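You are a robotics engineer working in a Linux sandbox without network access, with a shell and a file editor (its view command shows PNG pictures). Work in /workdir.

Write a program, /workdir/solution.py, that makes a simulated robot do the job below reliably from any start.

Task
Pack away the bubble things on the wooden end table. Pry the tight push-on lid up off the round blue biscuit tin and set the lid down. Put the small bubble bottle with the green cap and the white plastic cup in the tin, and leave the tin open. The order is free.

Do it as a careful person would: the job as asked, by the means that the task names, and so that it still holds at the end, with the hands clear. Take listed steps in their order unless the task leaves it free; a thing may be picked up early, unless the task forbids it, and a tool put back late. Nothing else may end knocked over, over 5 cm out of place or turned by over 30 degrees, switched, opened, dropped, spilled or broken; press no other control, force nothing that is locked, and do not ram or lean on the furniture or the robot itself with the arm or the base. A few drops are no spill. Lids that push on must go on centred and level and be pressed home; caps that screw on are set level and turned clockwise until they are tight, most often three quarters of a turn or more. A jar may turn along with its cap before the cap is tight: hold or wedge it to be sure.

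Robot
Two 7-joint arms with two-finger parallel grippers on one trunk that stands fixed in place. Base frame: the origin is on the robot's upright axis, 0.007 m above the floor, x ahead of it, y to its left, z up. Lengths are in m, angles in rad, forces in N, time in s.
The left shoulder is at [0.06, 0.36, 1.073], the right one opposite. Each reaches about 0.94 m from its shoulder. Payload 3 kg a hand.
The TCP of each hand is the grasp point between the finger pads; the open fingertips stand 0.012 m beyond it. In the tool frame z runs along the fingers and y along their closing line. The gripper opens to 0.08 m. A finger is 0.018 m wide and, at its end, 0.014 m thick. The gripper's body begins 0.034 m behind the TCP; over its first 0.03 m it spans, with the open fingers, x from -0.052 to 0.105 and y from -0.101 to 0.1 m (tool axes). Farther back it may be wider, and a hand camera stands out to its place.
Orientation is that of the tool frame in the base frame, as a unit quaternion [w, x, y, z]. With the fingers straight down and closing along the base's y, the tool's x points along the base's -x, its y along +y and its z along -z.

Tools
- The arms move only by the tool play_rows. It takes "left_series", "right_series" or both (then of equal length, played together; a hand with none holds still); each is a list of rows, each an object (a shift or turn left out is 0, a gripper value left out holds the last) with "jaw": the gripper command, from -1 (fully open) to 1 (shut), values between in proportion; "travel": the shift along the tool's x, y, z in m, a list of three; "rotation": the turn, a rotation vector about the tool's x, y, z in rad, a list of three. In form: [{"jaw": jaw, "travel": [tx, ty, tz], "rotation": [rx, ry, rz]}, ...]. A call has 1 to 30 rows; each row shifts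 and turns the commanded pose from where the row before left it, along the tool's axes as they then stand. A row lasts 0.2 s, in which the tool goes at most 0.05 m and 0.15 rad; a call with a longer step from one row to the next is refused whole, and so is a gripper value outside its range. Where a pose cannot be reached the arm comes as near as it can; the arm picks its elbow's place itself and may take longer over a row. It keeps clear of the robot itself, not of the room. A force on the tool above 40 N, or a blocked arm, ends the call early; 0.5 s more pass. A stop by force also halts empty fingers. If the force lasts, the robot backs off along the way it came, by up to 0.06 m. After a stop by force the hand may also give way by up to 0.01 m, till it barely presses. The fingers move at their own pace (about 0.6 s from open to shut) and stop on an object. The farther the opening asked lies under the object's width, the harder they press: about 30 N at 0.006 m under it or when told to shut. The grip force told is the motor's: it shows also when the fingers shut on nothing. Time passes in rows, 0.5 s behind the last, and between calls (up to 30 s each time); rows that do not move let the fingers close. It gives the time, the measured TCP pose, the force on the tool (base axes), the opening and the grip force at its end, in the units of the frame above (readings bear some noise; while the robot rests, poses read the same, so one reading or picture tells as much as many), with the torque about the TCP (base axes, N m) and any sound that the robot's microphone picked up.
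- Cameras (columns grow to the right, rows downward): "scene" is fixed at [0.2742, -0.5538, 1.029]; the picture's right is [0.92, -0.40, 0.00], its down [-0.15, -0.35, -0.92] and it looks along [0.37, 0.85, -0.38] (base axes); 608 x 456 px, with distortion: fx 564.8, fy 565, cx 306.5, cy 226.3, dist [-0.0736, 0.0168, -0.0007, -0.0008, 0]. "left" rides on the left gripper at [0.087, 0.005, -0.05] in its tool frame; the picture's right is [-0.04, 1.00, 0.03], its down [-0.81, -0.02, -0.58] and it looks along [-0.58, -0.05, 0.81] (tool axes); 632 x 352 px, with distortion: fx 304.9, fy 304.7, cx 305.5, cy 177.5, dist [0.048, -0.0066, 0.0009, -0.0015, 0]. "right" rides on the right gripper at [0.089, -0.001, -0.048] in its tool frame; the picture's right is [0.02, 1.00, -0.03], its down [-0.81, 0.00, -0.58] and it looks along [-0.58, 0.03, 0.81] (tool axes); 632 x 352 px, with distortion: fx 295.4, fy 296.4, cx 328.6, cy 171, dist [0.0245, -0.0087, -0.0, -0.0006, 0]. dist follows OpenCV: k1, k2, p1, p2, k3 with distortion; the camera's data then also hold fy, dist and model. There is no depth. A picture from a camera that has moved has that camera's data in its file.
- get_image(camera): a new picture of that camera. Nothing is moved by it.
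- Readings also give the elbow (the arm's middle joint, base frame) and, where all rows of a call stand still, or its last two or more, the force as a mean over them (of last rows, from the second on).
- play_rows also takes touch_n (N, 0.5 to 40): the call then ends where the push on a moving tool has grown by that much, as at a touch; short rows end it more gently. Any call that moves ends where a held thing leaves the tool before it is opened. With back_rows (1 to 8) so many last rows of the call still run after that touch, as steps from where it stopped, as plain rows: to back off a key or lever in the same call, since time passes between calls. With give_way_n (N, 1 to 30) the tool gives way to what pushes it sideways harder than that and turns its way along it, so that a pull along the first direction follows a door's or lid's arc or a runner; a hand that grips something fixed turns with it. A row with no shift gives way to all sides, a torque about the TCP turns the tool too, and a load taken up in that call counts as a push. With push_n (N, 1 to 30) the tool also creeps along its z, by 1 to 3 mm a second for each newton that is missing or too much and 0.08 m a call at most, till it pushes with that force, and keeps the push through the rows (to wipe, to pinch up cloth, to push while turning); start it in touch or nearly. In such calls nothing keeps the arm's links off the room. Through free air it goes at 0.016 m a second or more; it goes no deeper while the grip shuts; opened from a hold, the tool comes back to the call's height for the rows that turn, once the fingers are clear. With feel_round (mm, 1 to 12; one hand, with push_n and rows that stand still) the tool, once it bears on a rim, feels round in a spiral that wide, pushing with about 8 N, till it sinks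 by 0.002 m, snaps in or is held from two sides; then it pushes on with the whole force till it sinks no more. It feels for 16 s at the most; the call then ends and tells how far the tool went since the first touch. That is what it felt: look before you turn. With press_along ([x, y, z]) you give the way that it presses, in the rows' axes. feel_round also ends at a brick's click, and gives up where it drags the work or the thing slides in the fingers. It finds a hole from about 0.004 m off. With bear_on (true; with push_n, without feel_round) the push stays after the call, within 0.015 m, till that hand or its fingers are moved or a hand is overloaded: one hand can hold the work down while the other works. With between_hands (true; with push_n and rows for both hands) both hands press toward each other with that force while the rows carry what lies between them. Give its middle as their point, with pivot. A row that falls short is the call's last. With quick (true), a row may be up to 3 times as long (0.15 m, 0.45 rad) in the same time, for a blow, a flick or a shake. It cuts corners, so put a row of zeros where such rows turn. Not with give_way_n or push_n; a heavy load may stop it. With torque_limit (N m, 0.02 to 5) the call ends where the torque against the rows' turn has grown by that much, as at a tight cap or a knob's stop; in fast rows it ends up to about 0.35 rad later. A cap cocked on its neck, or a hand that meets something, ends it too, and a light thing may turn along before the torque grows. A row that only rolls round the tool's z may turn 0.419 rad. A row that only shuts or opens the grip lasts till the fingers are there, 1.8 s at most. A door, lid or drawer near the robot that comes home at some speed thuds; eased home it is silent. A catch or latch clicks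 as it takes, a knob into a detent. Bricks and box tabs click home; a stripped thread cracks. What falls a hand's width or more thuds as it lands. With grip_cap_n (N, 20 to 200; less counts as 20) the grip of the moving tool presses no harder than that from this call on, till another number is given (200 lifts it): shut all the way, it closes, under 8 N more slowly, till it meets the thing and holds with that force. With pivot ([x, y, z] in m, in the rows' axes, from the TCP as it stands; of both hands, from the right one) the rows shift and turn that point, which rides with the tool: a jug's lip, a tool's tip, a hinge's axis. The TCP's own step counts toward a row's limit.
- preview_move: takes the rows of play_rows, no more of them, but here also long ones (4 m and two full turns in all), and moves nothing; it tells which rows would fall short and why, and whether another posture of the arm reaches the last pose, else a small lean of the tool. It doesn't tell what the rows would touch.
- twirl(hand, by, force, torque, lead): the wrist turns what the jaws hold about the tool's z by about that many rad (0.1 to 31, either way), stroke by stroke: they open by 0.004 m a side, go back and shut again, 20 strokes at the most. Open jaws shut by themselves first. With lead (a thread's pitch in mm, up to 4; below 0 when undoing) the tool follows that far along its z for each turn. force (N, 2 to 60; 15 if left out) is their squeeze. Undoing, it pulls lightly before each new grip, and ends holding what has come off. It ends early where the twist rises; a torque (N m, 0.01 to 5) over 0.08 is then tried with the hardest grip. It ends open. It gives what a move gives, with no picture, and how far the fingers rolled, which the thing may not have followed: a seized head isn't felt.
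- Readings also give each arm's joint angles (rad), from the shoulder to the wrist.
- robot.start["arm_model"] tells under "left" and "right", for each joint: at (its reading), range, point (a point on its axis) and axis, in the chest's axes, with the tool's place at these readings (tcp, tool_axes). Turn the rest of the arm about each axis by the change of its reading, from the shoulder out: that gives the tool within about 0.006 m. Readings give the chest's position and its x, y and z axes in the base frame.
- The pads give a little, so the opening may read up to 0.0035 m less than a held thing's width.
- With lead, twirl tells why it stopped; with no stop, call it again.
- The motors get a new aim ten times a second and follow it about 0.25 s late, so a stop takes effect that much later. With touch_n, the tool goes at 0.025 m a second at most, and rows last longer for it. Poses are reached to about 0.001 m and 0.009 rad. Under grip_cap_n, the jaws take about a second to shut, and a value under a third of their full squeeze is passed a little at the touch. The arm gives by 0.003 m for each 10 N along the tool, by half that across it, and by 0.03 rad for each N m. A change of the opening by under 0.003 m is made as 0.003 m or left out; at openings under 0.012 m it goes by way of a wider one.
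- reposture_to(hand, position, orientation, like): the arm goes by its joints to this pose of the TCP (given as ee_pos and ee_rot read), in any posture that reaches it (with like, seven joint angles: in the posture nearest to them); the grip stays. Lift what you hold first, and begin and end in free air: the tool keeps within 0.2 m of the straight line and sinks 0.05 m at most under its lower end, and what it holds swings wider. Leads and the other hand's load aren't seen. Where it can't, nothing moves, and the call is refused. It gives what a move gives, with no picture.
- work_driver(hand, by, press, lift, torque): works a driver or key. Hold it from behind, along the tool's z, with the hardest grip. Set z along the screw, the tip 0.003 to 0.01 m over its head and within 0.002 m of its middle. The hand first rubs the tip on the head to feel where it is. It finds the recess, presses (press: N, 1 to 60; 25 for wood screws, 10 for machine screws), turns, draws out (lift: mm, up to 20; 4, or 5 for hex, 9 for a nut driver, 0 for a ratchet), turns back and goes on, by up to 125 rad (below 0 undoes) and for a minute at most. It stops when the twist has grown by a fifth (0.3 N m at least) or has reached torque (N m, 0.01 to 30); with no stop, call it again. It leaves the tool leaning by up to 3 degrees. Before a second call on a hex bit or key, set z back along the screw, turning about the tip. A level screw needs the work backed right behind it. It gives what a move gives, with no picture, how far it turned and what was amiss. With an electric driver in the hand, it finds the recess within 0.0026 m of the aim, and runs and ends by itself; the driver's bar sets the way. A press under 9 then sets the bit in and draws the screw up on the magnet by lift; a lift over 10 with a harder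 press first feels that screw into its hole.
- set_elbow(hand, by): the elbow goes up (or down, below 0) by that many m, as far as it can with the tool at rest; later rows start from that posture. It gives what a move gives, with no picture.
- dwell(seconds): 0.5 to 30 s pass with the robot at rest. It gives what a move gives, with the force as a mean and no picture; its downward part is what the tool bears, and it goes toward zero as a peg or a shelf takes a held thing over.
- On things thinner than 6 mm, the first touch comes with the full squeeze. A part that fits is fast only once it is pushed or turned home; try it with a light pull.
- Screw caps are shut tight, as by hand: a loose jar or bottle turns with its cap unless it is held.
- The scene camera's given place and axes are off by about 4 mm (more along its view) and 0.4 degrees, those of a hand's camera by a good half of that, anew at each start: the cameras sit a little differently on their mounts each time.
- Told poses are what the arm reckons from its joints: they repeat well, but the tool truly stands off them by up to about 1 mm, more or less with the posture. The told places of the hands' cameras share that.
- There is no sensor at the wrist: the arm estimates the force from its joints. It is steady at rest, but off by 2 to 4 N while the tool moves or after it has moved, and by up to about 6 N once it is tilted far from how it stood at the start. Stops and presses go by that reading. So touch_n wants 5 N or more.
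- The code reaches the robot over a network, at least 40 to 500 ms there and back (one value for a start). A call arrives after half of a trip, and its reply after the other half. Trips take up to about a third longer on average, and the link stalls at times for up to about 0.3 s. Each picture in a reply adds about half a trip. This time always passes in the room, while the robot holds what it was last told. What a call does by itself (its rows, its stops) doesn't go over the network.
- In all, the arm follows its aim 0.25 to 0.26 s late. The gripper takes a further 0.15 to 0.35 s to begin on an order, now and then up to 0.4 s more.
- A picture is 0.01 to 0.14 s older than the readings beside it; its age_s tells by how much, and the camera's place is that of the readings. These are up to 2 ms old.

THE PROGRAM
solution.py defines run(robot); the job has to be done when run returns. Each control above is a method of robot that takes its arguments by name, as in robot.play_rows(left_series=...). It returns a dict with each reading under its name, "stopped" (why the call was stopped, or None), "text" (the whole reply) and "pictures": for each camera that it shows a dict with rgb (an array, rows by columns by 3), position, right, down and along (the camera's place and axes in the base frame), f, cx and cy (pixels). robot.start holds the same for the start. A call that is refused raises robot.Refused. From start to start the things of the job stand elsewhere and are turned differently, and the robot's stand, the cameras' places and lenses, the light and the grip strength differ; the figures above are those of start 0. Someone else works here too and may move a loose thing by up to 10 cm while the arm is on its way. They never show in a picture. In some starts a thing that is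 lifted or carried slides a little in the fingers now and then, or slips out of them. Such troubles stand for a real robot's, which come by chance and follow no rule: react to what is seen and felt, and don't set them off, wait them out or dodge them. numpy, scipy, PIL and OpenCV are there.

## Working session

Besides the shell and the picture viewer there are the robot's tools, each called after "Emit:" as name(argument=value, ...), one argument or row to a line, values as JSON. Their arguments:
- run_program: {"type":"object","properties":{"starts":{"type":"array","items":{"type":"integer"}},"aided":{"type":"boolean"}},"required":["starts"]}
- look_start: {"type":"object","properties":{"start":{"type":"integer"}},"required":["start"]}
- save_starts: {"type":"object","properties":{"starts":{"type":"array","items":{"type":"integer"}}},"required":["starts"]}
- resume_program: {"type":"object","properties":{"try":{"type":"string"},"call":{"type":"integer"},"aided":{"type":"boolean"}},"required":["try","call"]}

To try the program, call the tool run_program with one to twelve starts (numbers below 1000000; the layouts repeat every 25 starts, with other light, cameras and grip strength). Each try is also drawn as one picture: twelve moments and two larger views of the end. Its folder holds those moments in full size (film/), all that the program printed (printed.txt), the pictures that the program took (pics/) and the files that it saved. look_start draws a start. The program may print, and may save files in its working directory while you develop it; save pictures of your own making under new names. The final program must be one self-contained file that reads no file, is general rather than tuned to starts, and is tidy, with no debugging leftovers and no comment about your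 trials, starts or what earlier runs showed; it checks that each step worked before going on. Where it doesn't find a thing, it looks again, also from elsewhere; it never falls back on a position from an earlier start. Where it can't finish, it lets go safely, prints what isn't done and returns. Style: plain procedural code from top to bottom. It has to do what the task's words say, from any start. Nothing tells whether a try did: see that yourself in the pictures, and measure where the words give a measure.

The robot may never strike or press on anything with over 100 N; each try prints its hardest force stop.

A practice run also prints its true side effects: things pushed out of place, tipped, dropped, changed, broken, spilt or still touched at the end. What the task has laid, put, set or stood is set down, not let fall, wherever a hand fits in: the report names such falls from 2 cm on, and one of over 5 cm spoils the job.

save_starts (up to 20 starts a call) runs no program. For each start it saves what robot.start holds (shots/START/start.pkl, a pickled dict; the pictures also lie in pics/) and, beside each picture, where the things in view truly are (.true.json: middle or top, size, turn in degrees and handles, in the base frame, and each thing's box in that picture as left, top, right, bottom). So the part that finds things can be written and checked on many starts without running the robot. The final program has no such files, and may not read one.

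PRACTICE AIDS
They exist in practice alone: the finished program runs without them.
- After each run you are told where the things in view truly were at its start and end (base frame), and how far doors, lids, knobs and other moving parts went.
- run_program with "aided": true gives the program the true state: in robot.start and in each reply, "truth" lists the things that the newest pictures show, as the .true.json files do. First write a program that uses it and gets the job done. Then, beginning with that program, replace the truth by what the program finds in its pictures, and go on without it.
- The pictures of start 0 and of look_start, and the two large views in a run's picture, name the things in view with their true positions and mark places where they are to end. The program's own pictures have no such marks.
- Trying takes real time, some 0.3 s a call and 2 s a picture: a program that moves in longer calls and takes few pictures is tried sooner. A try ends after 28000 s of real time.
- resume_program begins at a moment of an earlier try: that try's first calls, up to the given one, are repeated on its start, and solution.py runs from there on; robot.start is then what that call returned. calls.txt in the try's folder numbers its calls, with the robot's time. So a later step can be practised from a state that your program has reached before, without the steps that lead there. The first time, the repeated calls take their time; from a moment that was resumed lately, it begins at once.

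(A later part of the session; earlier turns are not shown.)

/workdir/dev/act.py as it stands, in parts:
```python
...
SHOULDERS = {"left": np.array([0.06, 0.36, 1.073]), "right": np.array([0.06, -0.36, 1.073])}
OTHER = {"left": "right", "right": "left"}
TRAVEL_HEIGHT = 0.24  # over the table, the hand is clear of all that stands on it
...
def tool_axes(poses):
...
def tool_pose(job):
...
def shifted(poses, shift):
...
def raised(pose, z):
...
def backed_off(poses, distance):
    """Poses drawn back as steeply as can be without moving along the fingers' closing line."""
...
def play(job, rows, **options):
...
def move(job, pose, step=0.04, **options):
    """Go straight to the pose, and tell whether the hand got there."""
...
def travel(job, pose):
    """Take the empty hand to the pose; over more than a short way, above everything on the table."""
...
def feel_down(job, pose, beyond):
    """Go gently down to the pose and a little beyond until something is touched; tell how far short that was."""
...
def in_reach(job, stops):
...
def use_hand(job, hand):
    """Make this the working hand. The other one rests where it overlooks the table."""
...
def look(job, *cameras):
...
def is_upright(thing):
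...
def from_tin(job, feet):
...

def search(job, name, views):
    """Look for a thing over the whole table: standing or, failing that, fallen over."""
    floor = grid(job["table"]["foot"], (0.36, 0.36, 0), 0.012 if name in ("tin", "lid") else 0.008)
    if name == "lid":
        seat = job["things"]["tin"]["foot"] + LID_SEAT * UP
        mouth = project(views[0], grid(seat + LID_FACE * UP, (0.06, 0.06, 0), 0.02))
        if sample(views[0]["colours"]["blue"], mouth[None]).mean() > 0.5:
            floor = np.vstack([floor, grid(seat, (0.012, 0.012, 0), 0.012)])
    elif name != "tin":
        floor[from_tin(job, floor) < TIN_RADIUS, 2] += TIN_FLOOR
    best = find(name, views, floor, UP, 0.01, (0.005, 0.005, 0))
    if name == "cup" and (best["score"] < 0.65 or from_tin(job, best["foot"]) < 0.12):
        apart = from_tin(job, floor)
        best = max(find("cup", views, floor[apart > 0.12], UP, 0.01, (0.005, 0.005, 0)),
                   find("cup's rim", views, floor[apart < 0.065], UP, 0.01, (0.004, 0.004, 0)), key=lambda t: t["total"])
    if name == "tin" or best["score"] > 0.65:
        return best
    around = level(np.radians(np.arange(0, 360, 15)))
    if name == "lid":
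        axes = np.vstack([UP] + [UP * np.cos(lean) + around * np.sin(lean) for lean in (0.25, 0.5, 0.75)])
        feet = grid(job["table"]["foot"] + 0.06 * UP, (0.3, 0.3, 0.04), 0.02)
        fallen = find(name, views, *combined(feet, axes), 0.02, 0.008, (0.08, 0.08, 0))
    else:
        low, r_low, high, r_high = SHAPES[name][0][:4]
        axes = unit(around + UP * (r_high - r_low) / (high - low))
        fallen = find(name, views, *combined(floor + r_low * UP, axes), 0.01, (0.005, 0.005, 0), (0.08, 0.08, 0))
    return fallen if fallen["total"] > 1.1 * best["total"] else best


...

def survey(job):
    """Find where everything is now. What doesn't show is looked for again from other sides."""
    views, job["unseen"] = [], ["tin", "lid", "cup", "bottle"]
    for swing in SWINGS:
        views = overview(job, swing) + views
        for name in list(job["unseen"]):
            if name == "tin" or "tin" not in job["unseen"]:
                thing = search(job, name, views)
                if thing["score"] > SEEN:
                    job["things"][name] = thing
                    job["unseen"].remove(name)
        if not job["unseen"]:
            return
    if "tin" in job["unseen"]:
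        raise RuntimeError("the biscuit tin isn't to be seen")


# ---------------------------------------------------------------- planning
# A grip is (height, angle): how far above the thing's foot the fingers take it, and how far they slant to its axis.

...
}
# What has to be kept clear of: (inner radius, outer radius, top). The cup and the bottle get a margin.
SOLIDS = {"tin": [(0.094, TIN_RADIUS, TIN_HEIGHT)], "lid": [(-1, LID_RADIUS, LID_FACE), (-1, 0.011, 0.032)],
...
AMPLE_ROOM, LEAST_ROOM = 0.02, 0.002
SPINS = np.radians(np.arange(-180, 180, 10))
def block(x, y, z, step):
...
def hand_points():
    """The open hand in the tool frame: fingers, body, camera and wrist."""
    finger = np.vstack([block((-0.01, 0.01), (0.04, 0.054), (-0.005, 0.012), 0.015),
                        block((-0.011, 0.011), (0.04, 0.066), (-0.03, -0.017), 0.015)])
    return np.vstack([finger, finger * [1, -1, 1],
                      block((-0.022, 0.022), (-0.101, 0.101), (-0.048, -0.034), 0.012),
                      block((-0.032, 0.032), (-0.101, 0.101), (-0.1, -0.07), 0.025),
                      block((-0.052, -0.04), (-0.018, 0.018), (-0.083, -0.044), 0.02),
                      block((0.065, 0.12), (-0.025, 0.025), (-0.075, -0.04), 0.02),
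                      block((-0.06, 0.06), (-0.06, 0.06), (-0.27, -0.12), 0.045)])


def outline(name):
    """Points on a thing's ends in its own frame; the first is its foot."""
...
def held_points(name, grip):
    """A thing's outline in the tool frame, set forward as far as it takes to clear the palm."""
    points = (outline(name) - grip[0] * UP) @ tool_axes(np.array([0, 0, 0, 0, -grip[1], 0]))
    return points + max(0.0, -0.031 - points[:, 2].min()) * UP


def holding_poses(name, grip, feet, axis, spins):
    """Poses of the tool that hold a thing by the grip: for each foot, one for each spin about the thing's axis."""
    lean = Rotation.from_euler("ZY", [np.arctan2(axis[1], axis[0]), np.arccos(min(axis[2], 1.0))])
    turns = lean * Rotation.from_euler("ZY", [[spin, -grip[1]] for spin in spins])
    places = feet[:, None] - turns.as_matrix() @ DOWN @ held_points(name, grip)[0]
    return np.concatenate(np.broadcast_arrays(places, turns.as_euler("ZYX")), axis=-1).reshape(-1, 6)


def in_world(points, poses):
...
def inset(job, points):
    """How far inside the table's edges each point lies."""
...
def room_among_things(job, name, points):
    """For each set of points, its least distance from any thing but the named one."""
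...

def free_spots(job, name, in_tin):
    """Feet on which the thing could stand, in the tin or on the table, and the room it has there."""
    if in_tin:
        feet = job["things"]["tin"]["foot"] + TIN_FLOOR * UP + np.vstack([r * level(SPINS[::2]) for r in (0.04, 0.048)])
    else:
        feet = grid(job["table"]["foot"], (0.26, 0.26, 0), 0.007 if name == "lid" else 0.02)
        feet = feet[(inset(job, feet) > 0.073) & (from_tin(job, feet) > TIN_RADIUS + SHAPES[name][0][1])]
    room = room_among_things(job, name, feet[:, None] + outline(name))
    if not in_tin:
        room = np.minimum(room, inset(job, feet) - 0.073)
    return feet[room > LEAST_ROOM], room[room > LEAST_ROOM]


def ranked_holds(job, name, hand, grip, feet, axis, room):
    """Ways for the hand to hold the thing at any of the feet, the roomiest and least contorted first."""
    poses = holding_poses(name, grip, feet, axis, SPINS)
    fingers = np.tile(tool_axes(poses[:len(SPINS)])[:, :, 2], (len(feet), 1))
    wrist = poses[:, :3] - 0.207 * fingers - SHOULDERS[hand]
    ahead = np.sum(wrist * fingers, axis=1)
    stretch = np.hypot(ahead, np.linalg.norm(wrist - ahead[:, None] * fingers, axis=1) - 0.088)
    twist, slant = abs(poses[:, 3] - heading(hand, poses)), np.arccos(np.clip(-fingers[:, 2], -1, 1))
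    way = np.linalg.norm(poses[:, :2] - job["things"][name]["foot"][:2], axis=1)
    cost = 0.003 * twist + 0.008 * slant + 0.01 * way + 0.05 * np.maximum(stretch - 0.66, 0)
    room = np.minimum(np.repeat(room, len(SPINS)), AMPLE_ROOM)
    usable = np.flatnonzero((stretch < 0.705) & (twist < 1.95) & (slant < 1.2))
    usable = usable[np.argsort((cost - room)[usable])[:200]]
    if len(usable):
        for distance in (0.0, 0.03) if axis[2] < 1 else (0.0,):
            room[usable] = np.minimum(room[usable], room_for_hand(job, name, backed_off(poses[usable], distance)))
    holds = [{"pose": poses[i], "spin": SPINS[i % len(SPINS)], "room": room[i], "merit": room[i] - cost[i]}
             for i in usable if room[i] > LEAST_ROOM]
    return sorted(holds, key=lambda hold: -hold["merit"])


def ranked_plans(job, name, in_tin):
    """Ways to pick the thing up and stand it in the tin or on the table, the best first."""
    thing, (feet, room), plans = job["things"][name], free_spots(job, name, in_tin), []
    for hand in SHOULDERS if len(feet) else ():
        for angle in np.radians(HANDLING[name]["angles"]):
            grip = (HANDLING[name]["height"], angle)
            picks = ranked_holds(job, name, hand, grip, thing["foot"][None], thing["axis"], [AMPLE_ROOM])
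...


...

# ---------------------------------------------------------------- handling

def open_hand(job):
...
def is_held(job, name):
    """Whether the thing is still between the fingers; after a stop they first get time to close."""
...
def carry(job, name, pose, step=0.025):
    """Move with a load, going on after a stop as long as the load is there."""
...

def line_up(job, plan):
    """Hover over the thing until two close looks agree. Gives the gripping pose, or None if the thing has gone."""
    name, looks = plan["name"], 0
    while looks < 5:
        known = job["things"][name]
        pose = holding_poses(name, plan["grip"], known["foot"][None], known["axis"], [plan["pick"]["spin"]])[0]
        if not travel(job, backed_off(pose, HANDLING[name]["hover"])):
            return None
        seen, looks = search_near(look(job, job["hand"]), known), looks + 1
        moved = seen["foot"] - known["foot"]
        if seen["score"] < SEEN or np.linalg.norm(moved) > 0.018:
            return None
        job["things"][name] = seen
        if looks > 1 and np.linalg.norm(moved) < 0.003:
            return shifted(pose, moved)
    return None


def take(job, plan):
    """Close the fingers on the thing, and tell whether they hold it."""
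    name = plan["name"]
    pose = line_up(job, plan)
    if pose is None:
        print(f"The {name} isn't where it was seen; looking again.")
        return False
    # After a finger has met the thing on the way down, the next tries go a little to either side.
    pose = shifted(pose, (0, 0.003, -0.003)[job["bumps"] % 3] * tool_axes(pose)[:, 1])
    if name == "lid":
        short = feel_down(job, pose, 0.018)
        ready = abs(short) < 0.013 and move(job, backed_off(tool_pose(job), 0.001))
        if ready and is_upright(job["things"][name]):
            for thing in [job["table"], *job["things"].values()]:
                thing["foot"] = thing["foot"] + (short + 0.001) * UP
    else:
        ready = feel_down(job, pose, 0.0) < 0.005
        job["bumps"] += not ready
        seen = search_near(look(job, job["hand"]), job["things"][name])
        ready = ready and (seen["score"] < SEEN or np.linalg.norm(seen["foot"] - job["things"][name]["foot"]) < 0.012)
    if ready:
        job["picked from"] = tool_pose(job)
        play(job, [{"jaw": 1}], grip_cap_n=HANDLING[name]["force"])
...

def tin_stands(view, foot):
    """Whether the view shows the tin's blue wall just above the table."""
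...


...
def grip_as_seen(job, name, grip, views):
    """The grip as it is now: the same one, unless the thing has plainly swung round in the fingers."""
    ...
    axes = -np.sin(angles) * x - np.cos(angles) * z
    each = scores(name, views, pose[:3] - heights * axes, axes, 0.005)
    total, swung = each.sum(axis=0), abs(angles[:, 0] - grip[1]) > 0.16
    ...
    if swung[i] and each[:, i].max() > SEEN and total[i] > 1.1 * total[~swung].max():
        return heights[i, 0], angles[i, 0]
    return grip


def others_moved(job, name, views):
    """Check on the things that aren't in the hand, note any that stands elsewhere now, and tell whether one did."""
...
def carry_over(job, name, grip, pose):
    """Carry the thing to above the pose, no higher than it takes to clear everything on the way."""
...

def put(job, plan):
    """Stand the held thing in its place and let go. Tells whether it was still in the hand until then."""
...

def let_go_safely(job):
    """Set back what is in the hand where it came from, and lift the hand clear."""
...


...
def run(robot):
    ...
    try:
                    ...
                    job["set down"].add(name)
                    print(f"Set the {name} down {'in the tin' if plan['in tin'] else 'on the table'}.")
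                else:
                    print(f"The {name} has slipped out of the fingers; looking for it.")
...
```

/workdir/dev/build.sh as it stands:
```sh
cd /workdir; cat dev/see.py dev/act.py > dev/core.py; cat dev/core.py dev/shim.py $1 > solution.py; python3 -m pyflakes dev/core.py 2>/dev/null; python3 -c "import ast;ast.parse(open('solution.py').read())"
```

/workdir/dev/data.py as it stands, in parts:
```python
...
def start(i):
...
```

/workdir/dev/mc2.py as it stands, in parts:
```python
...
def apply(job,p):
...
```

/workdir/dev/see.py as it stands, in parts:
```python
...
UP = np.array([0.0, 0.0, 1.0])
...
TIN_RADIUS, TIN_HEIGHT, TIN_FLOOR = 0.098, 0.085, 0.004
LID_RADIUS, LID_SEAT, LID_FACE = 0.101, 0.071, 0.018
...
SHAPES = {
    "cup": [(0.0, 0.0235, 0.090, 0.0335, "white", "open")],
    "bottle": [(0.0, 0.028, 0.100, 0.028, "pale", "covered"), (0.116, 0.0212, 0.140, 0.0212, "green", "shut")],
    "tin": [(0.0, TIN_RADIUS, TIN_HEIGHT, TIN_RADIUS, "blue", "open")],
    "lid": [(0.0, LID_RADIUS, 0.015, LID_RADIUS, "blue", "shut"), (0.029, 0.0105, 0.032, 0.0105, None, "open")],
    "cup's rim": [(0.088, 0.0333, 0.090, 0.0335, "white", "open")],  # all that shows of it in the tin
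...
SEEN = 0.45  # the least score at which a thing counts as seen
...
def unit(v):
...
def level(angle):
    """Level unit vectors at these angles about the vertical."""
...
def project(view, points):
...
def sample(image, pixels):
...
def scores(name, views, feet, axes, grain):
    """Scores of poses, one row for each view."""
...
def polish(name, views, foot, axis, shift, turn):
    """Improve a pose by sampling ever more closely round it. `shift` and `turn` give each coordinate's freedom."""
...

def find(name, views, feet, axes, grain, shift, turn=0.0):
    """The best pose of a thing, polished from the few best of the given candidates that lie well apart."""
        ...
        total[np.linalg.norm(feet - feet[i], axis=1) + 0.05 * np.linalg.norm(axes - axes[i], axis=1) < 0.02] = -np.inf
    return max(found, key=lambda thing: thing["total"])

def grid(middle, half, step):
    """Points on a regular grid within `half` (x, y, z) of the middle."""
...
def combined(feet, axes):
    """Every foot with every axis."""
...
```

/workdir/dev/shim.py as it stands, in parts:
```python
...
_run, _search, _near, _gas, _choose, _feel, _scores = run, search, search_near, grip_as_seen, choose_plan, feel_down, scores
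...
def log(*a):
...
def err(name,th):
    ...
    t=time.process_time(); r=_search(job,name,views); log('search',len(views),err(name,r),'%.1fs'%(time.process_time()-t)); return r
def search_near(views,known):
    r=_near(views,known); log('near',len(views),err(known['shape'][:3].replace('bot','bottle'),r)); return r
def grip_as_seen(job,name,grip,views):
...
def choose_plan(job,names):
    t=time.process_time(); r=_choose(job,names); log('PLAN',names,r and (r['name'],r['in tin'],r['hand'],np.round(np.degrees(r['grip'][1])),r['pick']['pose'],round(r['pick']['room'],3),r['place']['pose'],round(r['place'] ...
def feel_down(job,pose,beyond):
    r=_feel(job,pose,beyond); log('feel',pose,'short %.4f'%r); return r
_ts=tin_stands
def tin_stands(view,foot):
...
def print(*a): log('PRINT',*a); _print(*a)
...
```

```bash
cd /workdir && cp dev/see.py dev/see_v2.py && cp dev/act.py dev/act_v2.py && cat > dev/ed.py <<'E'
class F:
    def __init__(s,p): s.p='/workdir/dev/'+p; s.t=open(s.p).read()
    def rep(s,o,n):
        assert s.t.count(o)==1,(s.t.count(o),o); s.t=s.t.replace(o,n)
    def span(s,a,b,n):
        assert s.t.count(a)==1,(s.t.count(a),a); i=s.t.index(a); j=s.t.index(b,i+1); s.t=s.t[:i]+n+s.t[j:]
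    def save(s): open(s.p,'w').write(s.t)
E
python3 - <<'E'
import sys; sys.path.insert(0,'dev')
from ed import F
s=F('see.py'); a=F('act.py'); h=F('shim.py')
s.rep('(0.0, LID_RADIUS, 0.015, LID_RADIUS, "blue", "shut")','(0.0, LID_RADIUS, 0.015, 0.1, "blue", "shut")')
a.span('def search(job, name, views):','def survey(job):','''def lying_axes(name, directions):
    """Axes of the cup or the bottle when it lies on its side with its top towards each direction."""
    low, r_low, high, r_high = SHAPES[name][0][:4]
    return unit(level(directions) + UP * (r_high - r_low) / (high - low))


def search_standing(job, name, views):
    floor = grid(job["table"]["foot"], (0.36, 0.36, 0), 0.012 if name in ("tin", "lid") else 0.008)
    if name == "tin":
        return find(name, views, floor, UP, 0.01, (0.005, 0.005, 0))
    apart = from_tin(job, floor)
    places = [(name, floor[apart > 0.12])]
    if name == "lid":
        mouth = grid(job["things"]["tin"]["foot"] + TIN_HEIGHT * UP, (0.06, 0.06, 0), 0.02)
        if sample(views[0]["colours"]["bluish"], project(views[0], mouth)[None]).mean() > 0.5:
            places.append((name, floor[apart < 0.018] + LID_SEAT * UP))
    else:
        places.append(("cup's rim" if name == "cup" else name, floor[apart < 0.068] + TIN_FLOOR * UP))
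    return best_of(find(shape, views, feet, UP, 0.01, (0.005, 0.005, 0)) for shape, feet in places)


def search_fallen(job, name, views):
    table, tin = job["table"]["foot"], job["things"]["tin"]["foot"]
    around = np.radians(np.arange(0, 360, 15))
    leaning = np.vstack([UP] + [UP * np.cos(lean) + level(around) * np.sin(lean) for lean in (0.25, 0.5, 0.75, 1.0)])
    if name == "lid":
        poses = combined(grid(table + 0.06 * UP, (0.3, 0.3, 0.04), 0.02), leaning)
        return find(name, views, *poses, 0.02, 0.008, (0.08, 0.08, 0))
    on_table = combined(grid(table + SHAPES[name][0][1] * UP, (0.36, 0.36, 0), 0.008), lying_axes(name, around))
    in_tin = combined(grid(tin + 0.018 * UP, (0.07, 0.07, 0), 0.008), leaning)
    return best_of([find(name, views, *on_table, 0.01, (0.005, 0.005, 0), (0.08, 0.08, 0)),
                    find(name, views, *in_tin, 0.01, 0.005, 0.06)])


def search(job, name, views):
    """Look for a thing over the whole table: standing or, failing that, lying or leaning."""
    standing = search_standing(job, name, views)
    if name == "tin" or standing["score"] > 0.65:
        return standing
    fallen = search_fallen(job, name, views)
    return fallen if fallen["total"] > 1.15 * standing["total"] else standing


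def search_near(views, known, rise=0.0):
    """Look for a thing again within a hand's width of where it was; `rise` allows for doubt about its height."""
    feet, turn = grid(known["foot"], (0.12, 0.12, 0), 0.005), 0.0 if is_upright(known) else (0.05, 0.05, 0)
    seen = find(known["shape"], views, feet, known["axis"], 0.006, (0.003, 0.003, rise), turn)
    seen["foot"][2] = known["foot"][2]
    return seen


''')
s.rep('''    return max(found, key=lambda thing: thing["total"])''','''    return best_of(found)''')
s.rep('''def find(name''','''def best_of(things):
    return max(things, key=lambda thing: thing["total"])


def find(name''')
a.span('# A grip is (height, angle)','# What has to be kept','''# A grip is (height, angle, short): how far above the thing's foot the fingers aim, how far they slant to its axis,
# and how far short of that aim they stay. A goal is (place, axis): where the thing is to be set down, and how.

HANDLING = {"lid": {"height": 0.031, "hover": 0.10, "force": 200, "widths": (0.014, 0.026)},
            "cup": {"height": 0.076, "hover": 0.06, "force": 20, "widths": (0.048, 0.072)},
            "bottle": {"height": 0.128, "hover": 0.06, "force": 200, "widths": (0.034, 0.06)}}
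''')
a.rep('''                      block((-0.06, 0.06), (-0.06, 0.06), (-0.27, -0.12), 0.045)])''','''                      block((-0.06, 0.06), (-0.06, 0.06), (-0.27, -0.12), 0.045),
                      block((0.11, 0.15), (-0.05, 0.05), (-0.25, -0.17), 0.045)])''')
a.rep('''    return points + max(0.0, -0.031''','''    return points + max(grip[2], -0.031''')
a.span('def holding_poses(','    places = feet','''def lean_to(axis):
    return Rotation.from_euler("ZY", [np.arctan2(axis[1], axis[0]), np.arccos(min(axis[2], 1.0))])


def holding_poses(name, grip, feet, axis, spins):
    """Poses of the tool that hold a thing by the grip: for each foot, one for each spin about the thing's axis."""
    turns = lean_to(axis) * Rotation.from_euler("ZY", [[spin, -grip[1]] for spin in spins])
''')
a.span('def free_spots(','def ranked_holds','''def grips(job, name):
    if name == "lid":
        angles, shorts = (0, 12, -12), (0.0,)
    elif job["things"][name]["axis"][2] > 0.5:
        angles, shorts = (0, 8, 16, 24, 32, 40, -12, -32), (0.0, 0.016)
    else:
        angles, shorts = [sign * angle for angle in (45, 60, 75, 90, 105, 120) for sign in (1, -1)], (0.0, 0.008)
    return [(HANDLING[name]["height"], np.radians(angle), short) for angle in angles for short in shorts]


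def goals(job, name):
    """Where the thing belongs and, after that, how it may be set down on the way to be gripped anew."""
    if name == "lid":
        return [("on the table", UP)]
    turns = np.array([] if is_upright(job["things"][name]) else [0, 0.5, -0.5, 1, -1, 1.5, -1.5])
    return [("in the tin", UP)] + [("on the table", axis) for axis in [UP, *lying_axes(name, np.pi + turns)]]


def free_spots(job, name, goal):
    """Feet at which the thing could be set down, and the room it has there."""
    place, axis = goal
    points = lean_to(axis).apply(outline(name))
    if place == "in the tin":
        feet = job["things"]["tin"]["foot"] + TIN_FLOOR * UP + np.vstack([r * level(SPINS[::2]) for r in (0.04, 0.048)])
        room = room_among_things(job, name, feet[:, None] + points)
    else:
        feet = grid(job["table"]["foot"] - points[:, 2].min() * UP, (0.26, 0.26, 0), 0.007 if name == "lid" else 0.02)
        edge = np.minimum(inset(job, feet), inset(job, feet + HANDLING[name]["height"] * axis)) - 0.072
        free = (edge > 0) & (from_tin(job, feet) > TIN_RADIUS + SHAPES[name][0][1])
        feet, room = feet[free], np.minimum(room_among_things(job, name, feet[free, None] + points), edge[free])
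        if name != "lid":
            room = room / 3  # the hand has to get at it again from another side
    return feet[room > LEAST_ROOM], room[room > LEAST_ROOM]


''')
a.rep('''0.05 * np.maximum(stretch - 0.66, 0)''','''0.1 * np.maximum(stretch - 0.68, 0) + 0.6 * grip[2]''')
a.rep('(stretch < 0.705) & (twist < 1.95) & (slant < 1.2)','(stretch < 0.717) & (twist < 1.95) & (slant < 1.35)')
a.span('def ranked_plans(','# ---------------------------------------------------------------- handling','''def ranked_plans(job, name, goal):
    """Ways to pick the thing up and bring it to the goal, the best first."""
    thing, (feet, room), plans = job["things"][name], free_spots(job, name, goal), []
    for hand in SHOULDERS if len(feet) else ():
        for grip in grips(job, name):
            picks = ranked_holds(job, name, hand, grip, thing["foot"][None], thing["axis"], [AMPLE_ROOM])
            places = picks and ranked_holds(job, name, hand, grip, feet, goal[1], room)
            if places:
                merits = [picks[0]["merit"], places[0]["merit"]]
                plans.append({"name": name, "goal": goal, "hand": hand, "grip": grip,
                              "pick": picks[0], "place": places[0], "room": min(picks[0]["room"], places[0]["room"]),
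                              "merit": min(merits) + 0.25 * sum(merits) + 0.002 * (hand == job["hand"])})
    return sorted(plans, key=lambda plan: -plan["merit"])


def possible_plans(job, names):
    """Plans for these things, one by one: those that go straight to the end first, and among them the roomy ones."""
    for rank in range(max(len(goals(job, name)) for name in names)):
        plans = [plan for name in names for goal in goals(job, name)[rank:rank + 1]
                 for plan in ranked_plans(job, name, goal)[:6]]
        yield from sorted(plans, key=lambda plan: plan["room"] < 0.008)


def choose_plan(job, names):
    """What to do next, if anything can be done. The lid comes first."""
    names = [name for name in (["lid"] if "lid" in names else names) if name not in job["unseen"]]
    safe = job["table"]["foot"][2] + TRAVEL_HEIGHT
    for plan in possible_plans(job, names) if names else ():
        use_hand(job, plan["hand"])
        pick, place = plan["pick"]["pose"], plan["place"]["pose"]
        if in_reach(job, [raised(pick, safe), pick, raised(pick, safe), raised(place, safe), place]):
            return plan
    return None


''')
a.span('def line_up(','def tin_stands','''def line_up(job, plan):
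    """Hover over the thing until two close looks agree. Gives the gripping pose and the views, if it is there."""
    name = plan["name"]
    rise = 0.004 if name == "lid" else 0.0
    for looks in range(5):
        known = job["things"][name]
        pose = holding_poses(name, plan["grip"], known["foot"][None], known["axis"], [plan["pick"]["spin"]])[0]
        if not travel(job, backed_off(pose, HANDLING[name]["hover"])):
            break
        views = look(job, job["hand"])
        seen = search_near(views, known, rise)
        moved = seen["foot"] - known["foot"] + plan["grip"][0] * (seen["axis"] - known["axis"])
        if seen["score"] < SEEN or np.linalg.norm(moved) > 0.018:
            break
        job["things"][name] = seen
        if looks and np.linalg.norm(moved) < 0.003 + rise:
            return shifted(pose, moved), views
    return None, None


def touch_lid(job, pose, views):
    """Bring the fingertips down beside the knob. The touch tells the true height, and with it the knob's place."""
    short, lid = feel_down(job, pose, 0.02), job["things"]["lid"]
    if abs(short) > 0.015:
        return False
    if is_upright(lid):
        for thing in [job["table"], *job["things"].values()]:
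            thing["foot"] = thing["foot"] + (short + 0.001) * UP
        job["things"]["lid"] = polish("lid", views, lid["foot"], lid["axis"], (0.003, 0.003, 0), 0.0)
    return move(job, shifted(backed_off(tool_pose(job), 0.001), job["things"]["lid"]["foot"] - lid["foot"]))


def take(job, plan):
    """Close the fingers on the thing, and tell whether they hold it."""
    name = plan["name"]
    pose, views = line_up(job, plan)
    if pose is None:
        print(f"The {name} isn't where it was seen; looking again.")
        return False
    if name == "lid":
        ready = touch_lid(job, pose, views)
    else:
        # After a finger has met the thing on the way down, the next tries go a little to either side.
        pose = shifted(pose, (0, 0.003, -0.003)[job["bumps"] % 3] * tool_axes(pose)[:, 1])
        ready = feel_down(job, pose, 0.0) < 0.005
        job["bumps"] = 0 if ready else job["bumps"] + 1
        seen = search_near(look(job, job["hand"]), job["things"][name])
        ready = ready and (seen["score"] < SEEN or np.linalg.norm(seen["foot"] - job["things"][name]["foot"]) < 0.012)
    if ready:
        job["picked from"] = tool_pose(job)
        play(job, [{"jaw": 1}], grip_cap_n=HANDLING[name]["force"])
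        if is_held(job, name):
            return True
        open_hand(job)
    print(f"No hold on the {name}; looking again.")
    move(job, backed_off(pose, HANDLING[name]["hover"]), 0.02)
    return False


''')
a.rep('''    each = scores(name, views, pose[:3] - heights * axes, axes, 0.005)''','''    each = scores(name, views, pose[:3] + grip[2] * z - heights * axes, axes, 0.005)''')
a.rep('return heights[i, 0], angles[i, 0]','return heights[i, 0], angles[i, 0], grip[2]')
a.span('def put(job, plan):','def let_go_safely','''def choose_place(job, name, grip, blocked):
    """The first goal to which the held thing can be brought, and the pose for it, away from the blocked poses."""
    safe = job["table"]["foot"][2] + TRAVEL_HEIGHT
    for goal in goals(job, name):
        feet, room = free_spots(job, name, goal)
        holds = ranked_holds(job, name, job["hand"], grip, feet, goal[1], room) if len(feet) else []
        poses = [h["pose"] for h in holds if all(np.linalg.norm((h["pose"] - b)[:2]) > 0.025 for b in blocked)]
        for pose in poses[:60:5]:
            if in_reach(job, [raised(tool_pose(job), safe), raised(pose, safe), pose]):
                return goal, pose
    raise RuntimeError(f"there is no place to set the {name} down")


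def put(job, plan):
    """Set the held thing down and let go. Tells whether it was still in the hand until then."""
    name, grip, blocked = plan["name"], plan["grip"], []
    for _ in range(6):
        goal, pose = choose_place(job, name, grip, blocked)
        if not carry_over(job, name, grip, pose):
            return False
        views = look(job, job["hand"], OTHER[job["hand"]], "scene")
        planned, grip = grip, grip_as_seen(job, name, grip, views)
        if others_moved(job, name, views[1:]) or grip != planned:
            print(f"Something has shifted; choosing the {name}'s place anew.")
            continue
        above = tool_pose(job)
        short = feel_down(job, pose, 0.018)
        if not is_held(job, name):
            return False
        if short < 0.03:
            open_hand(job)
            print(f"Set the {name} down {goal[0]}.")
            move(job, backed_off(tool_pose(job), 0.06), 0.025)
            return True
        blocked.append(pose)
        if not carry(job, name, above):
            return False
    raise RuntimeError(f"the {name} can't be set down")


''')
a.rep('''                    print(f"Set the {name} down {'in the tin' if plan['in tin'] else 'on the table'}.")\n''','')
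h.rep('''def search_near(views,known):
    r=_near(views,known)''','''def search_near(views,known,rise=0.):
    r=_near(views,known,rise)''')
h.rep("r['in tin'],r['hand'],np.round(np.degrees(r['grip'][1])),r['pick']['pose'],round(r['pick']['room'],3),r['place']['pose'],round(r['place']['room'],3))","r['goal'][0][3:],'%.1f'%r['goal'][1][2],r['hand'],int(round(np.degrees(r['grip'][1]))),r['grip'][2],str(r['pick']['pose']),'%.3f'%r['pick']['room'],str(r['place']['pose']),'%.3f'%r['place']['room'])")
h.rep('_ts=tin_stands','''_tl=touch_lid
def touch_lid(job,pose,views):
    r=_tl(job,pose,views); log('near',9,err('lid',job['things']['lid'])); return r
_ts=tin_stands''')
for f in(s,a,h): f.save()
E
bash dev/build.sh
cat > dev/mc.py <<'E'
import os; os.environ['OMP_NUM_THREADS']=os.environ['OPENBLAS_NUM_THREADS']='1'
import sys,time; sys.path.insert(0,'/workdir/dev')
from data import *; import core; from core import *
import collections,warnings,multiprocessing as mp; warnings.simplefilter('ignore')
np.set_printoptions(precision=3,suppress=True,linewidth=220)
def foot(T,n): t=T[n]; return np.array([*t['centre'][:2],t['foot_top_z'][0]])
def mk(i):
    s,T=start(i); c=foot(T,'biscuit tin'); ty=np.radians(T['biscuit tin']['yaw']+7)
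    return {'hand':'left','table':{'foot':c+0.05*level(ty),'axis':level(ty)},'things':{'tin':{'foot':c,'axis':UP},'lid':{'foot':c+LID_SEAT*UP,'axis':UP},'cup':{'foot':foot(T,'plastic cup'),'axis':UP},'bottle':{'foot':foot(T,'bubble bottle'),'axis':UP}}}
def solve(job,todo):
    o=''; todo=list(todo)
    for _ in range(5):
        p=next(possible_plans(job,todo),None)
        if not p: break
        n=p['name']; job['hand']=p['hand']; job['things'][n]={'foot':in_world(held_points(n,p['grip'])[:1],p['place']['pose'][None])[0,0],'axis':p['goal'][1]}
        o+=f" | {n[:3]}>{p['goal'][0][7:10] if p['goal'][1][2]>.9 else 'lie'} {p['hand'][0]}{np.degrees(p['grip'][1]):4.0f}{'s' if p['grip'][2] else ' '} {1000*p['pick']['room']:2.0f} {1000*p['place']['room']:2.0f}"
        if n=='lid' or 'tin' in p['goal'][0]: todo.remove(n)
        if not todo: return o
    return o+' FAIL'
def local(job,f): a=job['table']['axis']; l=f-job['table']['foot']; return np.array([l@a,l@np.cross(UP,a)])
def case(arg):
    kind,i=arg; rng=np.random.default_rng(i); job=mk(i%25); o=solve(job,['lid'])
    if kind=='plain': return f'{i:3}'+o+solve(job,['cup','bottle'])
    n=kind[1:]; f=job['things'][n]['foot']
    if kind[0]=='m':
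        for _ in range(100):
            d=rng.uniform(.04,.1)*level(np.array(rng.uniform(0,6.283))); path=f+np.linspace(.3,1,5)[:,None]*d
            if inset(job,path[-1])>.04 and room_among_things(job,n,path[:,None]+outline(n)).min()>.003: break
        job['things'][n]={'foot':f+d,'axis':UP}
        return f'{i:3} {f+d}'+solve(job,['cup','bottle'])
    if n=='bottle': solve(job,['cup'])
    for _ in range(300):
        a=np.array(rng.uniform(-3.14,3.14)); ax=lying_axes(n,a); g=f+rng.uniform(-.04,.03)*level(a)+SHAPES[n][0][1]*UP; P=lean_to(ax).apply(outline(n))
        ok=lambda g: inset(job,g+.06*ax)>.02 and room_among_things(job,n,(g+np.vstack([P,P[:13]+.05*ax]))[None])[0]>0
        if ok(g): break
    for _ in range(rng.integers(0,12)):
        q=g+.005*level(a+(-1)**i*np.pi/2)
        if ok(q): g=q
    job['things'][n]={'foot':g,'axis':ax}; top=g+HANDLING[n]['height']*ax; d=top-job['things']['tin']['foot']
    return f"{i:3} top {top[:2]} loc {local(job,top)} dir {np.degrees(a):4.0f} tin {from_tin(job,top):.3f} rad {unit(d[:2])@ax[:2]:5.2f}"+solve(job,[n] if n=='bottle' else ['cup','bottle'])
if __name__=='__main__':
    with mp.Pool(2) as P: R=P.map(case,[(sys.argv[1],i) for i in range(int(sys.argv[2]))],1)
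    print(*[r for r in R if len(sys.argv)<4 or any(k in r for k in sys.argv[3:])],sep='\n'); print({k:sum(k in r for r in R) for k in('FAIL','>lie','bot>tab','cup>tab')},len(R))
E
time python3 dev/mc.py plain 25; time python3 dev/mc.py lbottle 50
```

```text
  0 | lid>tab l   0  20 10 | cup>tin l   8  20 18 | bot>tin l   0  20 18
  1 | lid>tab l   0  20 10 | cup>tin l   8  19 18 | bot>tin l   0  20 18
  2 | lid>tab l   0  20 10 | cup>tin l   8  19 18 | bot>tin l   0  20 18
  3 | lid>tab l   0  20 19 | cup>tin l   8  20 18 | bot>tin l   8  20 18
  4 | lid>tab l   0  20 10 | cup>tin l   8   9 17 | bot>tin l   0  20 18
  5 | lid>tab l   0  20 11 | cup>tin r -32  13 12 | bot>tin r   0  20 18
  6 | lid>tab l   0  20 19 | cup>tin l   8  20 18 | bot>tin l   8  20 18
  7 | lid>tab l   0  20  9 | cup>tin r   8  20 14 | bot>tin l   0  20 18
  8 | lid>tab l  12  20 17 | cup>tin r   0  20 16 | bot>tin r   0  20 18
  9 | lid>tab r   0  20 19 | cup>tin r -12  20 19 | bot>tin r   0  20 18
 10 | lid>tab l   0  20 11 | cup>tin r   0  20 16 | bot>tin l   0  20 18
 11 | lid>tab l   0  20 10 | cup>tin l   8  20 18 | bot>tin l   8  20 18
 12 | lid>tab l   0  20 10 | cup>tin l   8  20 18 | bot>tin l   0  20 18
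 13 | lid>tab l   0  20 10 | cup>tin l   8  20 18 | bot>tin l   0  20 18
 14 | lid>tab l   0  20 11 | cup>tin l   8  20 18 | bot>tin l  16  20 18
 15 | lid>tab l   0  20 10 | cup>tin l   8  20 18 | bot>tin r   0  20 18
 16 | lid>tab l   0  20  9 | cup>tin r   8  20 14 | bot>tin l   0  20 18
 17 | lid>tab l   0  20 10 | cup>tin l   8  20 18 | bot>tin l   0  20 18
 18 | lid>tab l   0  20  9 | cup>tin l  16s  9 19 | bot>tin l   0  20 18
 19 | lid>tab l   0  20  9 | cup>tin l   8  20 18 | bot>tin r   0  20 18
 20 | lid>tab l   0  20 10 | cup>tin l   8  20 18 | bot>tin l   8  20 18
 21 | lid>tab l   0  20 10 | cup>tin r   0  20 16 | bot>tin r   8  20 18
 22 | lid>tab l  12  20 17 | cup>tin l   8  20 18 | bot>tin l   0  20 18
 23 | lid>tab l   0  20 14 | cup>tin l   8  18 18 | bot>tin l   0  20 18
 24 | lid>tab l   0  20 11 | cup>tin r   8  16 18 | bot>tin r   0  20 18
{'FAIL': 0, '>lie': 0, 'bot>tab': 0, 'cup>tab': 0} 25
  0 top [0.649 0.142] loc [-0.006 -0.053] dir   49 tin 0.068 rad -0.68 FAIL
  1 top [ 0.844 -0.014] loc [0.227 0.03 ] dir    4 tin 0.279 rad  0.76 FAIL
  2 top [ 0.582 -0.13 ] loc [ 0.093 -0.227] dir  -86 tin 0.268 rad  0.99 | bot>lie r-105  20 11 | bot>lie r-105  18 11 | bot>lie r-105  18 11 | bot>lie r-105  18 11 | bot>lie r-105  18 11 FAIL
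  3 top [0.689 0.002] loc [ 0.15  -0.093] dir -149 tin 0.221 rad -0.00 | bot>tin l -75  14 18
  4 top [ 0.525 -0.001] loc [-0.012 -0.186] dir  159 tin 0.190 rad  0.14 | bot>lie l-105  15 10 | bot>lie l-105  18 10 | bot>lie l-105  18 10 | bot>lie l-105  18 10 | bot>lie l-105  18 10 FAIL
  5 top [ 0.779 -0.122] loc [ 0.21  -0.073] dir    6 tin 0.270 rad  0.51 | bot>lie r 105  20  6 | bot>tin r  75  14  7
  6 top [0.804 0.181] loc [0.138 0.142] dir   63 tin 0.236 rad  0.49 | bot>tin l  75s  3  9
  7 top [0.931 0.37 ] loc [0.111 0.299] dir   45 tin 0.340 rad  0.96 FAIL
  8 top [ 0.78  -0.118] loc [ 0.25  -0.059] dir  -62 tin 0.306 rad  0.97 | bot>lie r-120  17 10 | bot>lie r-105  18 10 | bot>lie r-105  18 10 | bot>lie r-105  18 10 | bot>lie r-105  18 10 FAIL
  9 top [ 0.63  -0.427] loc [0.039 0.084] dir  133 tin 0.123 rad -0.99 | bot>lie r-105  20 11 | bot>lie r-120  20 11 | bot>lie r-120  20 11 | bot>lie r-120  20 11 | bot>lie r-120  20 11 FAIL
 10 top [0.815 0.021] loc [0.161 0.037] dir    5 tin 0.214 rad  0.79 | bot>lie r 120  20  3 | bot>tab r  75  14 20 | bot>tin l   0  20 18
 11 top [ 0.668 -0.044] loc [ 0.073 -0.135] dir -134 tin 0.183 rad  0.68 | bot>tin l  60  13 16
 12 top [ 0.729 -0.005] loc [ 0.19  -0.081] dir  -90 tin 0.253 rad  0.79 | bot>lie r-105  20 13 | bot>lie r-105  18 13 | bot>lie r-105  18 13 | bot>lie r-105  18 13 | bot>lie r-105  18 13 FAIL
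 13 top [0.626 0.145] loc [-0.012 -0.059] dir  131 tin 0.070 rad -0.75 | bot>lie l-120   3  8 | bot>lie l-105  18 11 | bot>lie l-105  18 11 | bot>lie l-105  18 11 | bot>lie l-105  18 11 FAIL
 14 top [0.749 0.168] loc [0.049 0.147] dir  119 tin 0.177 rad -0.19 FAIL
 15 top [0.809 0.019] loc [0.164 0.071] dir   69 tin 0.225 rad -0.02 | bot>lie r 120   5  7 | bot>tin r  75s 19 11
 16 top [0.674 0.049] loc [ 0.042 -0.103] dir   24 tin 0.139 rad -0.25 FAIL
 17 top [0.753 0.274] loc [0.036 0.118] dir  124 tin 0.147 rad -0.23 FAIL
 18 top [ 0.825 -0.077] loc [ 0.242 -0.102] dir  -36 tin 0.309 rad  0.96 | bot>lie r-120   2 12 | bot>lie r-105  18 12 | bot>lie r-105  18 12 | bot>lie r-105  18 12 | bot>lie r-105  18 12 FAIL
 19 top [ 0.76  -0.241] loc [ 0.215 -0.159] dir  -81 tin 0.308 rad  0.99 | bot>lie r-120  20 11 | bot>lie r-105  18 11 | bot>lie r-105  18 11 | bot>lie r-105  18 11 | bot>lie r-105  18 11 FAIL
 20 top [ 0.872 -0.001] loc [0.255 0.069] dir  -79 tin 0.313 rad  0.58 FAIL
 21 top [ 0.774 -0.017] loc [0.121 0.015] dir   75 tin 0.171 rad -0.33 | bot>lie r 120  13  3 | bot>tab r  75  14 20 | bot>tin r   8  20 18
 22 top [ 0.813 -0.004] loc [ 0.246 -0.062] dir  -48 tin 0.302 rad  1.00 | bot>lie r-120  15 13 | bot>lie r-105  18 13 | bot>lie r-105  18 13 | bot>lie r-105  18 13 | bot>lie r-105  18 13 FAIL
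 23 top [0.78  0.119] loc [0.112 0.091] dir   70 tin 0.186 rad  0.22 FAIL
 24 top [ 0.688 -0.286] loc [ 0.228 -0.197] dir  -61 tin 0.341 rad  0.95 | bot>lie r-120  16 11 | bot>lie r-105  18 11 | bot>lie r-105  18 11 | bot>lie r-105  18 11 | bot>lie r-105  18 11 FAIL
 25 top [ 0.524 -0.008] loc [-0.029 -0.247] dir -122 tin 0.248 rad  1.00 | bot>lie l-120  20  8 | bot>lie l-105  18 11 | bot>lie l-105  18 11 | bot>lie l-105  18 11 | bot>lie l-105  18 11 FAIL
 26 top [ 0.795 -0.011] loc [ 0.189 -0.001] dir   -3 tin 0.239 rad  0.78 | bot>lie l 120  20  4 | bot>tin l  75s 12 11
 27 top [0.594 0.079] loc [-0.023 -0.052] dir   71 tin 0.058 rad -0.99 FAIL
 28 top [0.695 0.167] loc [0.062 0.047] dir  127 tin 0.122 rad -0.74 | bot>lie l-120   6 12 | bot>lie l-105  18 12 | bot>lie l-105  18 12 | bot>lie l-105  18 12 | bot>lie l-105  18 12 FAIL
 29 top [ 0.54  -0.022] loc [ 0.013 -0.192] dir -162 tin 0.202 rad  0.64 | bot>lie l-105  20 10 | bot>lie l-105  18 10 | bot>lie l-105  18 10 | bot>lie l-105  18 10 | bot>lie l-105  18 10 FAIL
 30 top [ 0.676 -0.197] loc [ 0.175 -0.196] dir  -95 tin 0.298 rad  0.96 | bot>tin r  75   6  7
 31 top [0.73  0.142] loc [0.099 0.068] dir  145 tin 0.164 rad -0.91 FAIL
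 32 top [0.907 0.233] loc [0.163 0.17 ] dir  -44 tin 0.272 rad  0.63 FAIL
 33 top [ 0.802 -0.071] loc [ 0.238 -0.008] dir  -20 tin 0.288 rad  0.94 | bot>lie r 105  12 10 | bot>tin r  60   5  9
 34 top [ 0.551 -0.518] loc [ 0.12  -0.005] dir -178 tin 0.170 rad -0.07 | bot>tin r -75s  3 18
 35 top [ 0.735 -0.138] loc [ 0.211 -0.133] dir  -58 tin 0.293 rad  0.98 | bot>lie r-120  20 11 | bot>lie r-105  18 11 | bot>lie r-105  18 11 | bot>lie r-105  18 11 | bot>lie r-105  18 11 FAIL
 36 top [ 0.752 -0.095] loc [ 0.171 -0.122] dir -115 tin 0.252 rad  0.68 | bot>lie r-105  20 10 | bot>lie r-105  18 10 | bot>lie r-105  18 10 | bot>lie r-105  18 10 | bot>lie r-105  18 10 FAIL
 37 top [0.781 0.273] loc [0.081 0.181] dir   73 tin 0.224 rad  0.61 | bot>tin l  75s 20  9
 38 top [0.831 0.045] loc [ 0.214 -0.032] dir   -5 tin 0.266 rad  0.82 | bot>lie l 120  20 12 | bot>tin l  75s 20  9
 39 top [0.934 0.047] loc [0.269 0.166] dir    1 tin 0.360 rad  0.98 FAIL
 40 top [0.74  0.026] loc [0.108 0.032] dir   83 tin 0.161 rad -0.36 | bot>lie r 120   9  7 | bot>tin r  75s 19 11
 41 top [0.46  0.039] loc [-0.133 -0.226] dir  163 tin 0.241 rad  0.58 | bot>lie r-105  15 13 | bot>lie r-105  18 13 | bot>lie r-105  18 13 | bot>lie r-105  18 13 | bot>lie r-105  18 13 FAIL
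 42 top [0.746 0.292] loc [0.021 0.129] dir   99 tin 0.147 rad  0.34 FAIL
 43 top [0.761 0.021] loc [ 0.134 -0.056] dir   55 tin 0.192 rad -0.27 | bot>lie l-120  16  8 | bot>lie r-105  18 12 | bot>lie r-105  18 12 | bot>lie r-105  18 12 | bot>lie r-105  18 12 FAIL
 44 top [ 0.719 -0.245] loc [ 0.188 -0.19 ] dir -136 tin 0.305 rad  0.60 | bot>lie r-105  20 11 | bot>lie r-105  18 11 | bot>lie r-105  18 11 | bot>lie r-105  18 11 | bot>lie r-105  18 11 FAIL
 45 top [0.925 0.137] loc [0.215 0.21 ] dir   26 tin 0.338 rad  0.91 FAIL
 46 top [ 0.642 -0.077] loc [ 0.056 -0.115] dir  146 tin 0.156 rad -0.61 | bot>lie r-105  20 10 | bot>lie r-105  18 10 | bot>lie r-105  18 10 | bot>lie r-105  18 10 | bot>lie r-105  18 10 FAIL
 47 top [0.797 0.014] loc [ 0.222 -0.055] dir  -13 tin 0.278 rad  0.85 | bot>lie l 120  20  7 | bot>lie l-105  18 13 | bot>lie l-105  18 13 | bot>lie l-105  18 13 | bot>lie l-105  18 13 FAIL
 48 top [ 0.845 -0.055] loc [ 0.268 -0.008] dir  -40 tin 0.318 rad  1.00 FAIL
 49 top [ 0.676 -0.304] loc [ 0.232 -0.218] dir  -49 tin 0.357 rad  0.85 | bot>lie r 105  20  3 | bot>tin r  75s 20 13
{'FAIL': 35, '>lie': 29, 'bot>tab': 2, 'cup>tab': 0} 50
real	0m39.121s
user	1m2.680s
sys	0m12.345s

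real	1m10.937s
user	2m3.147s
sys	0m16.173s
```

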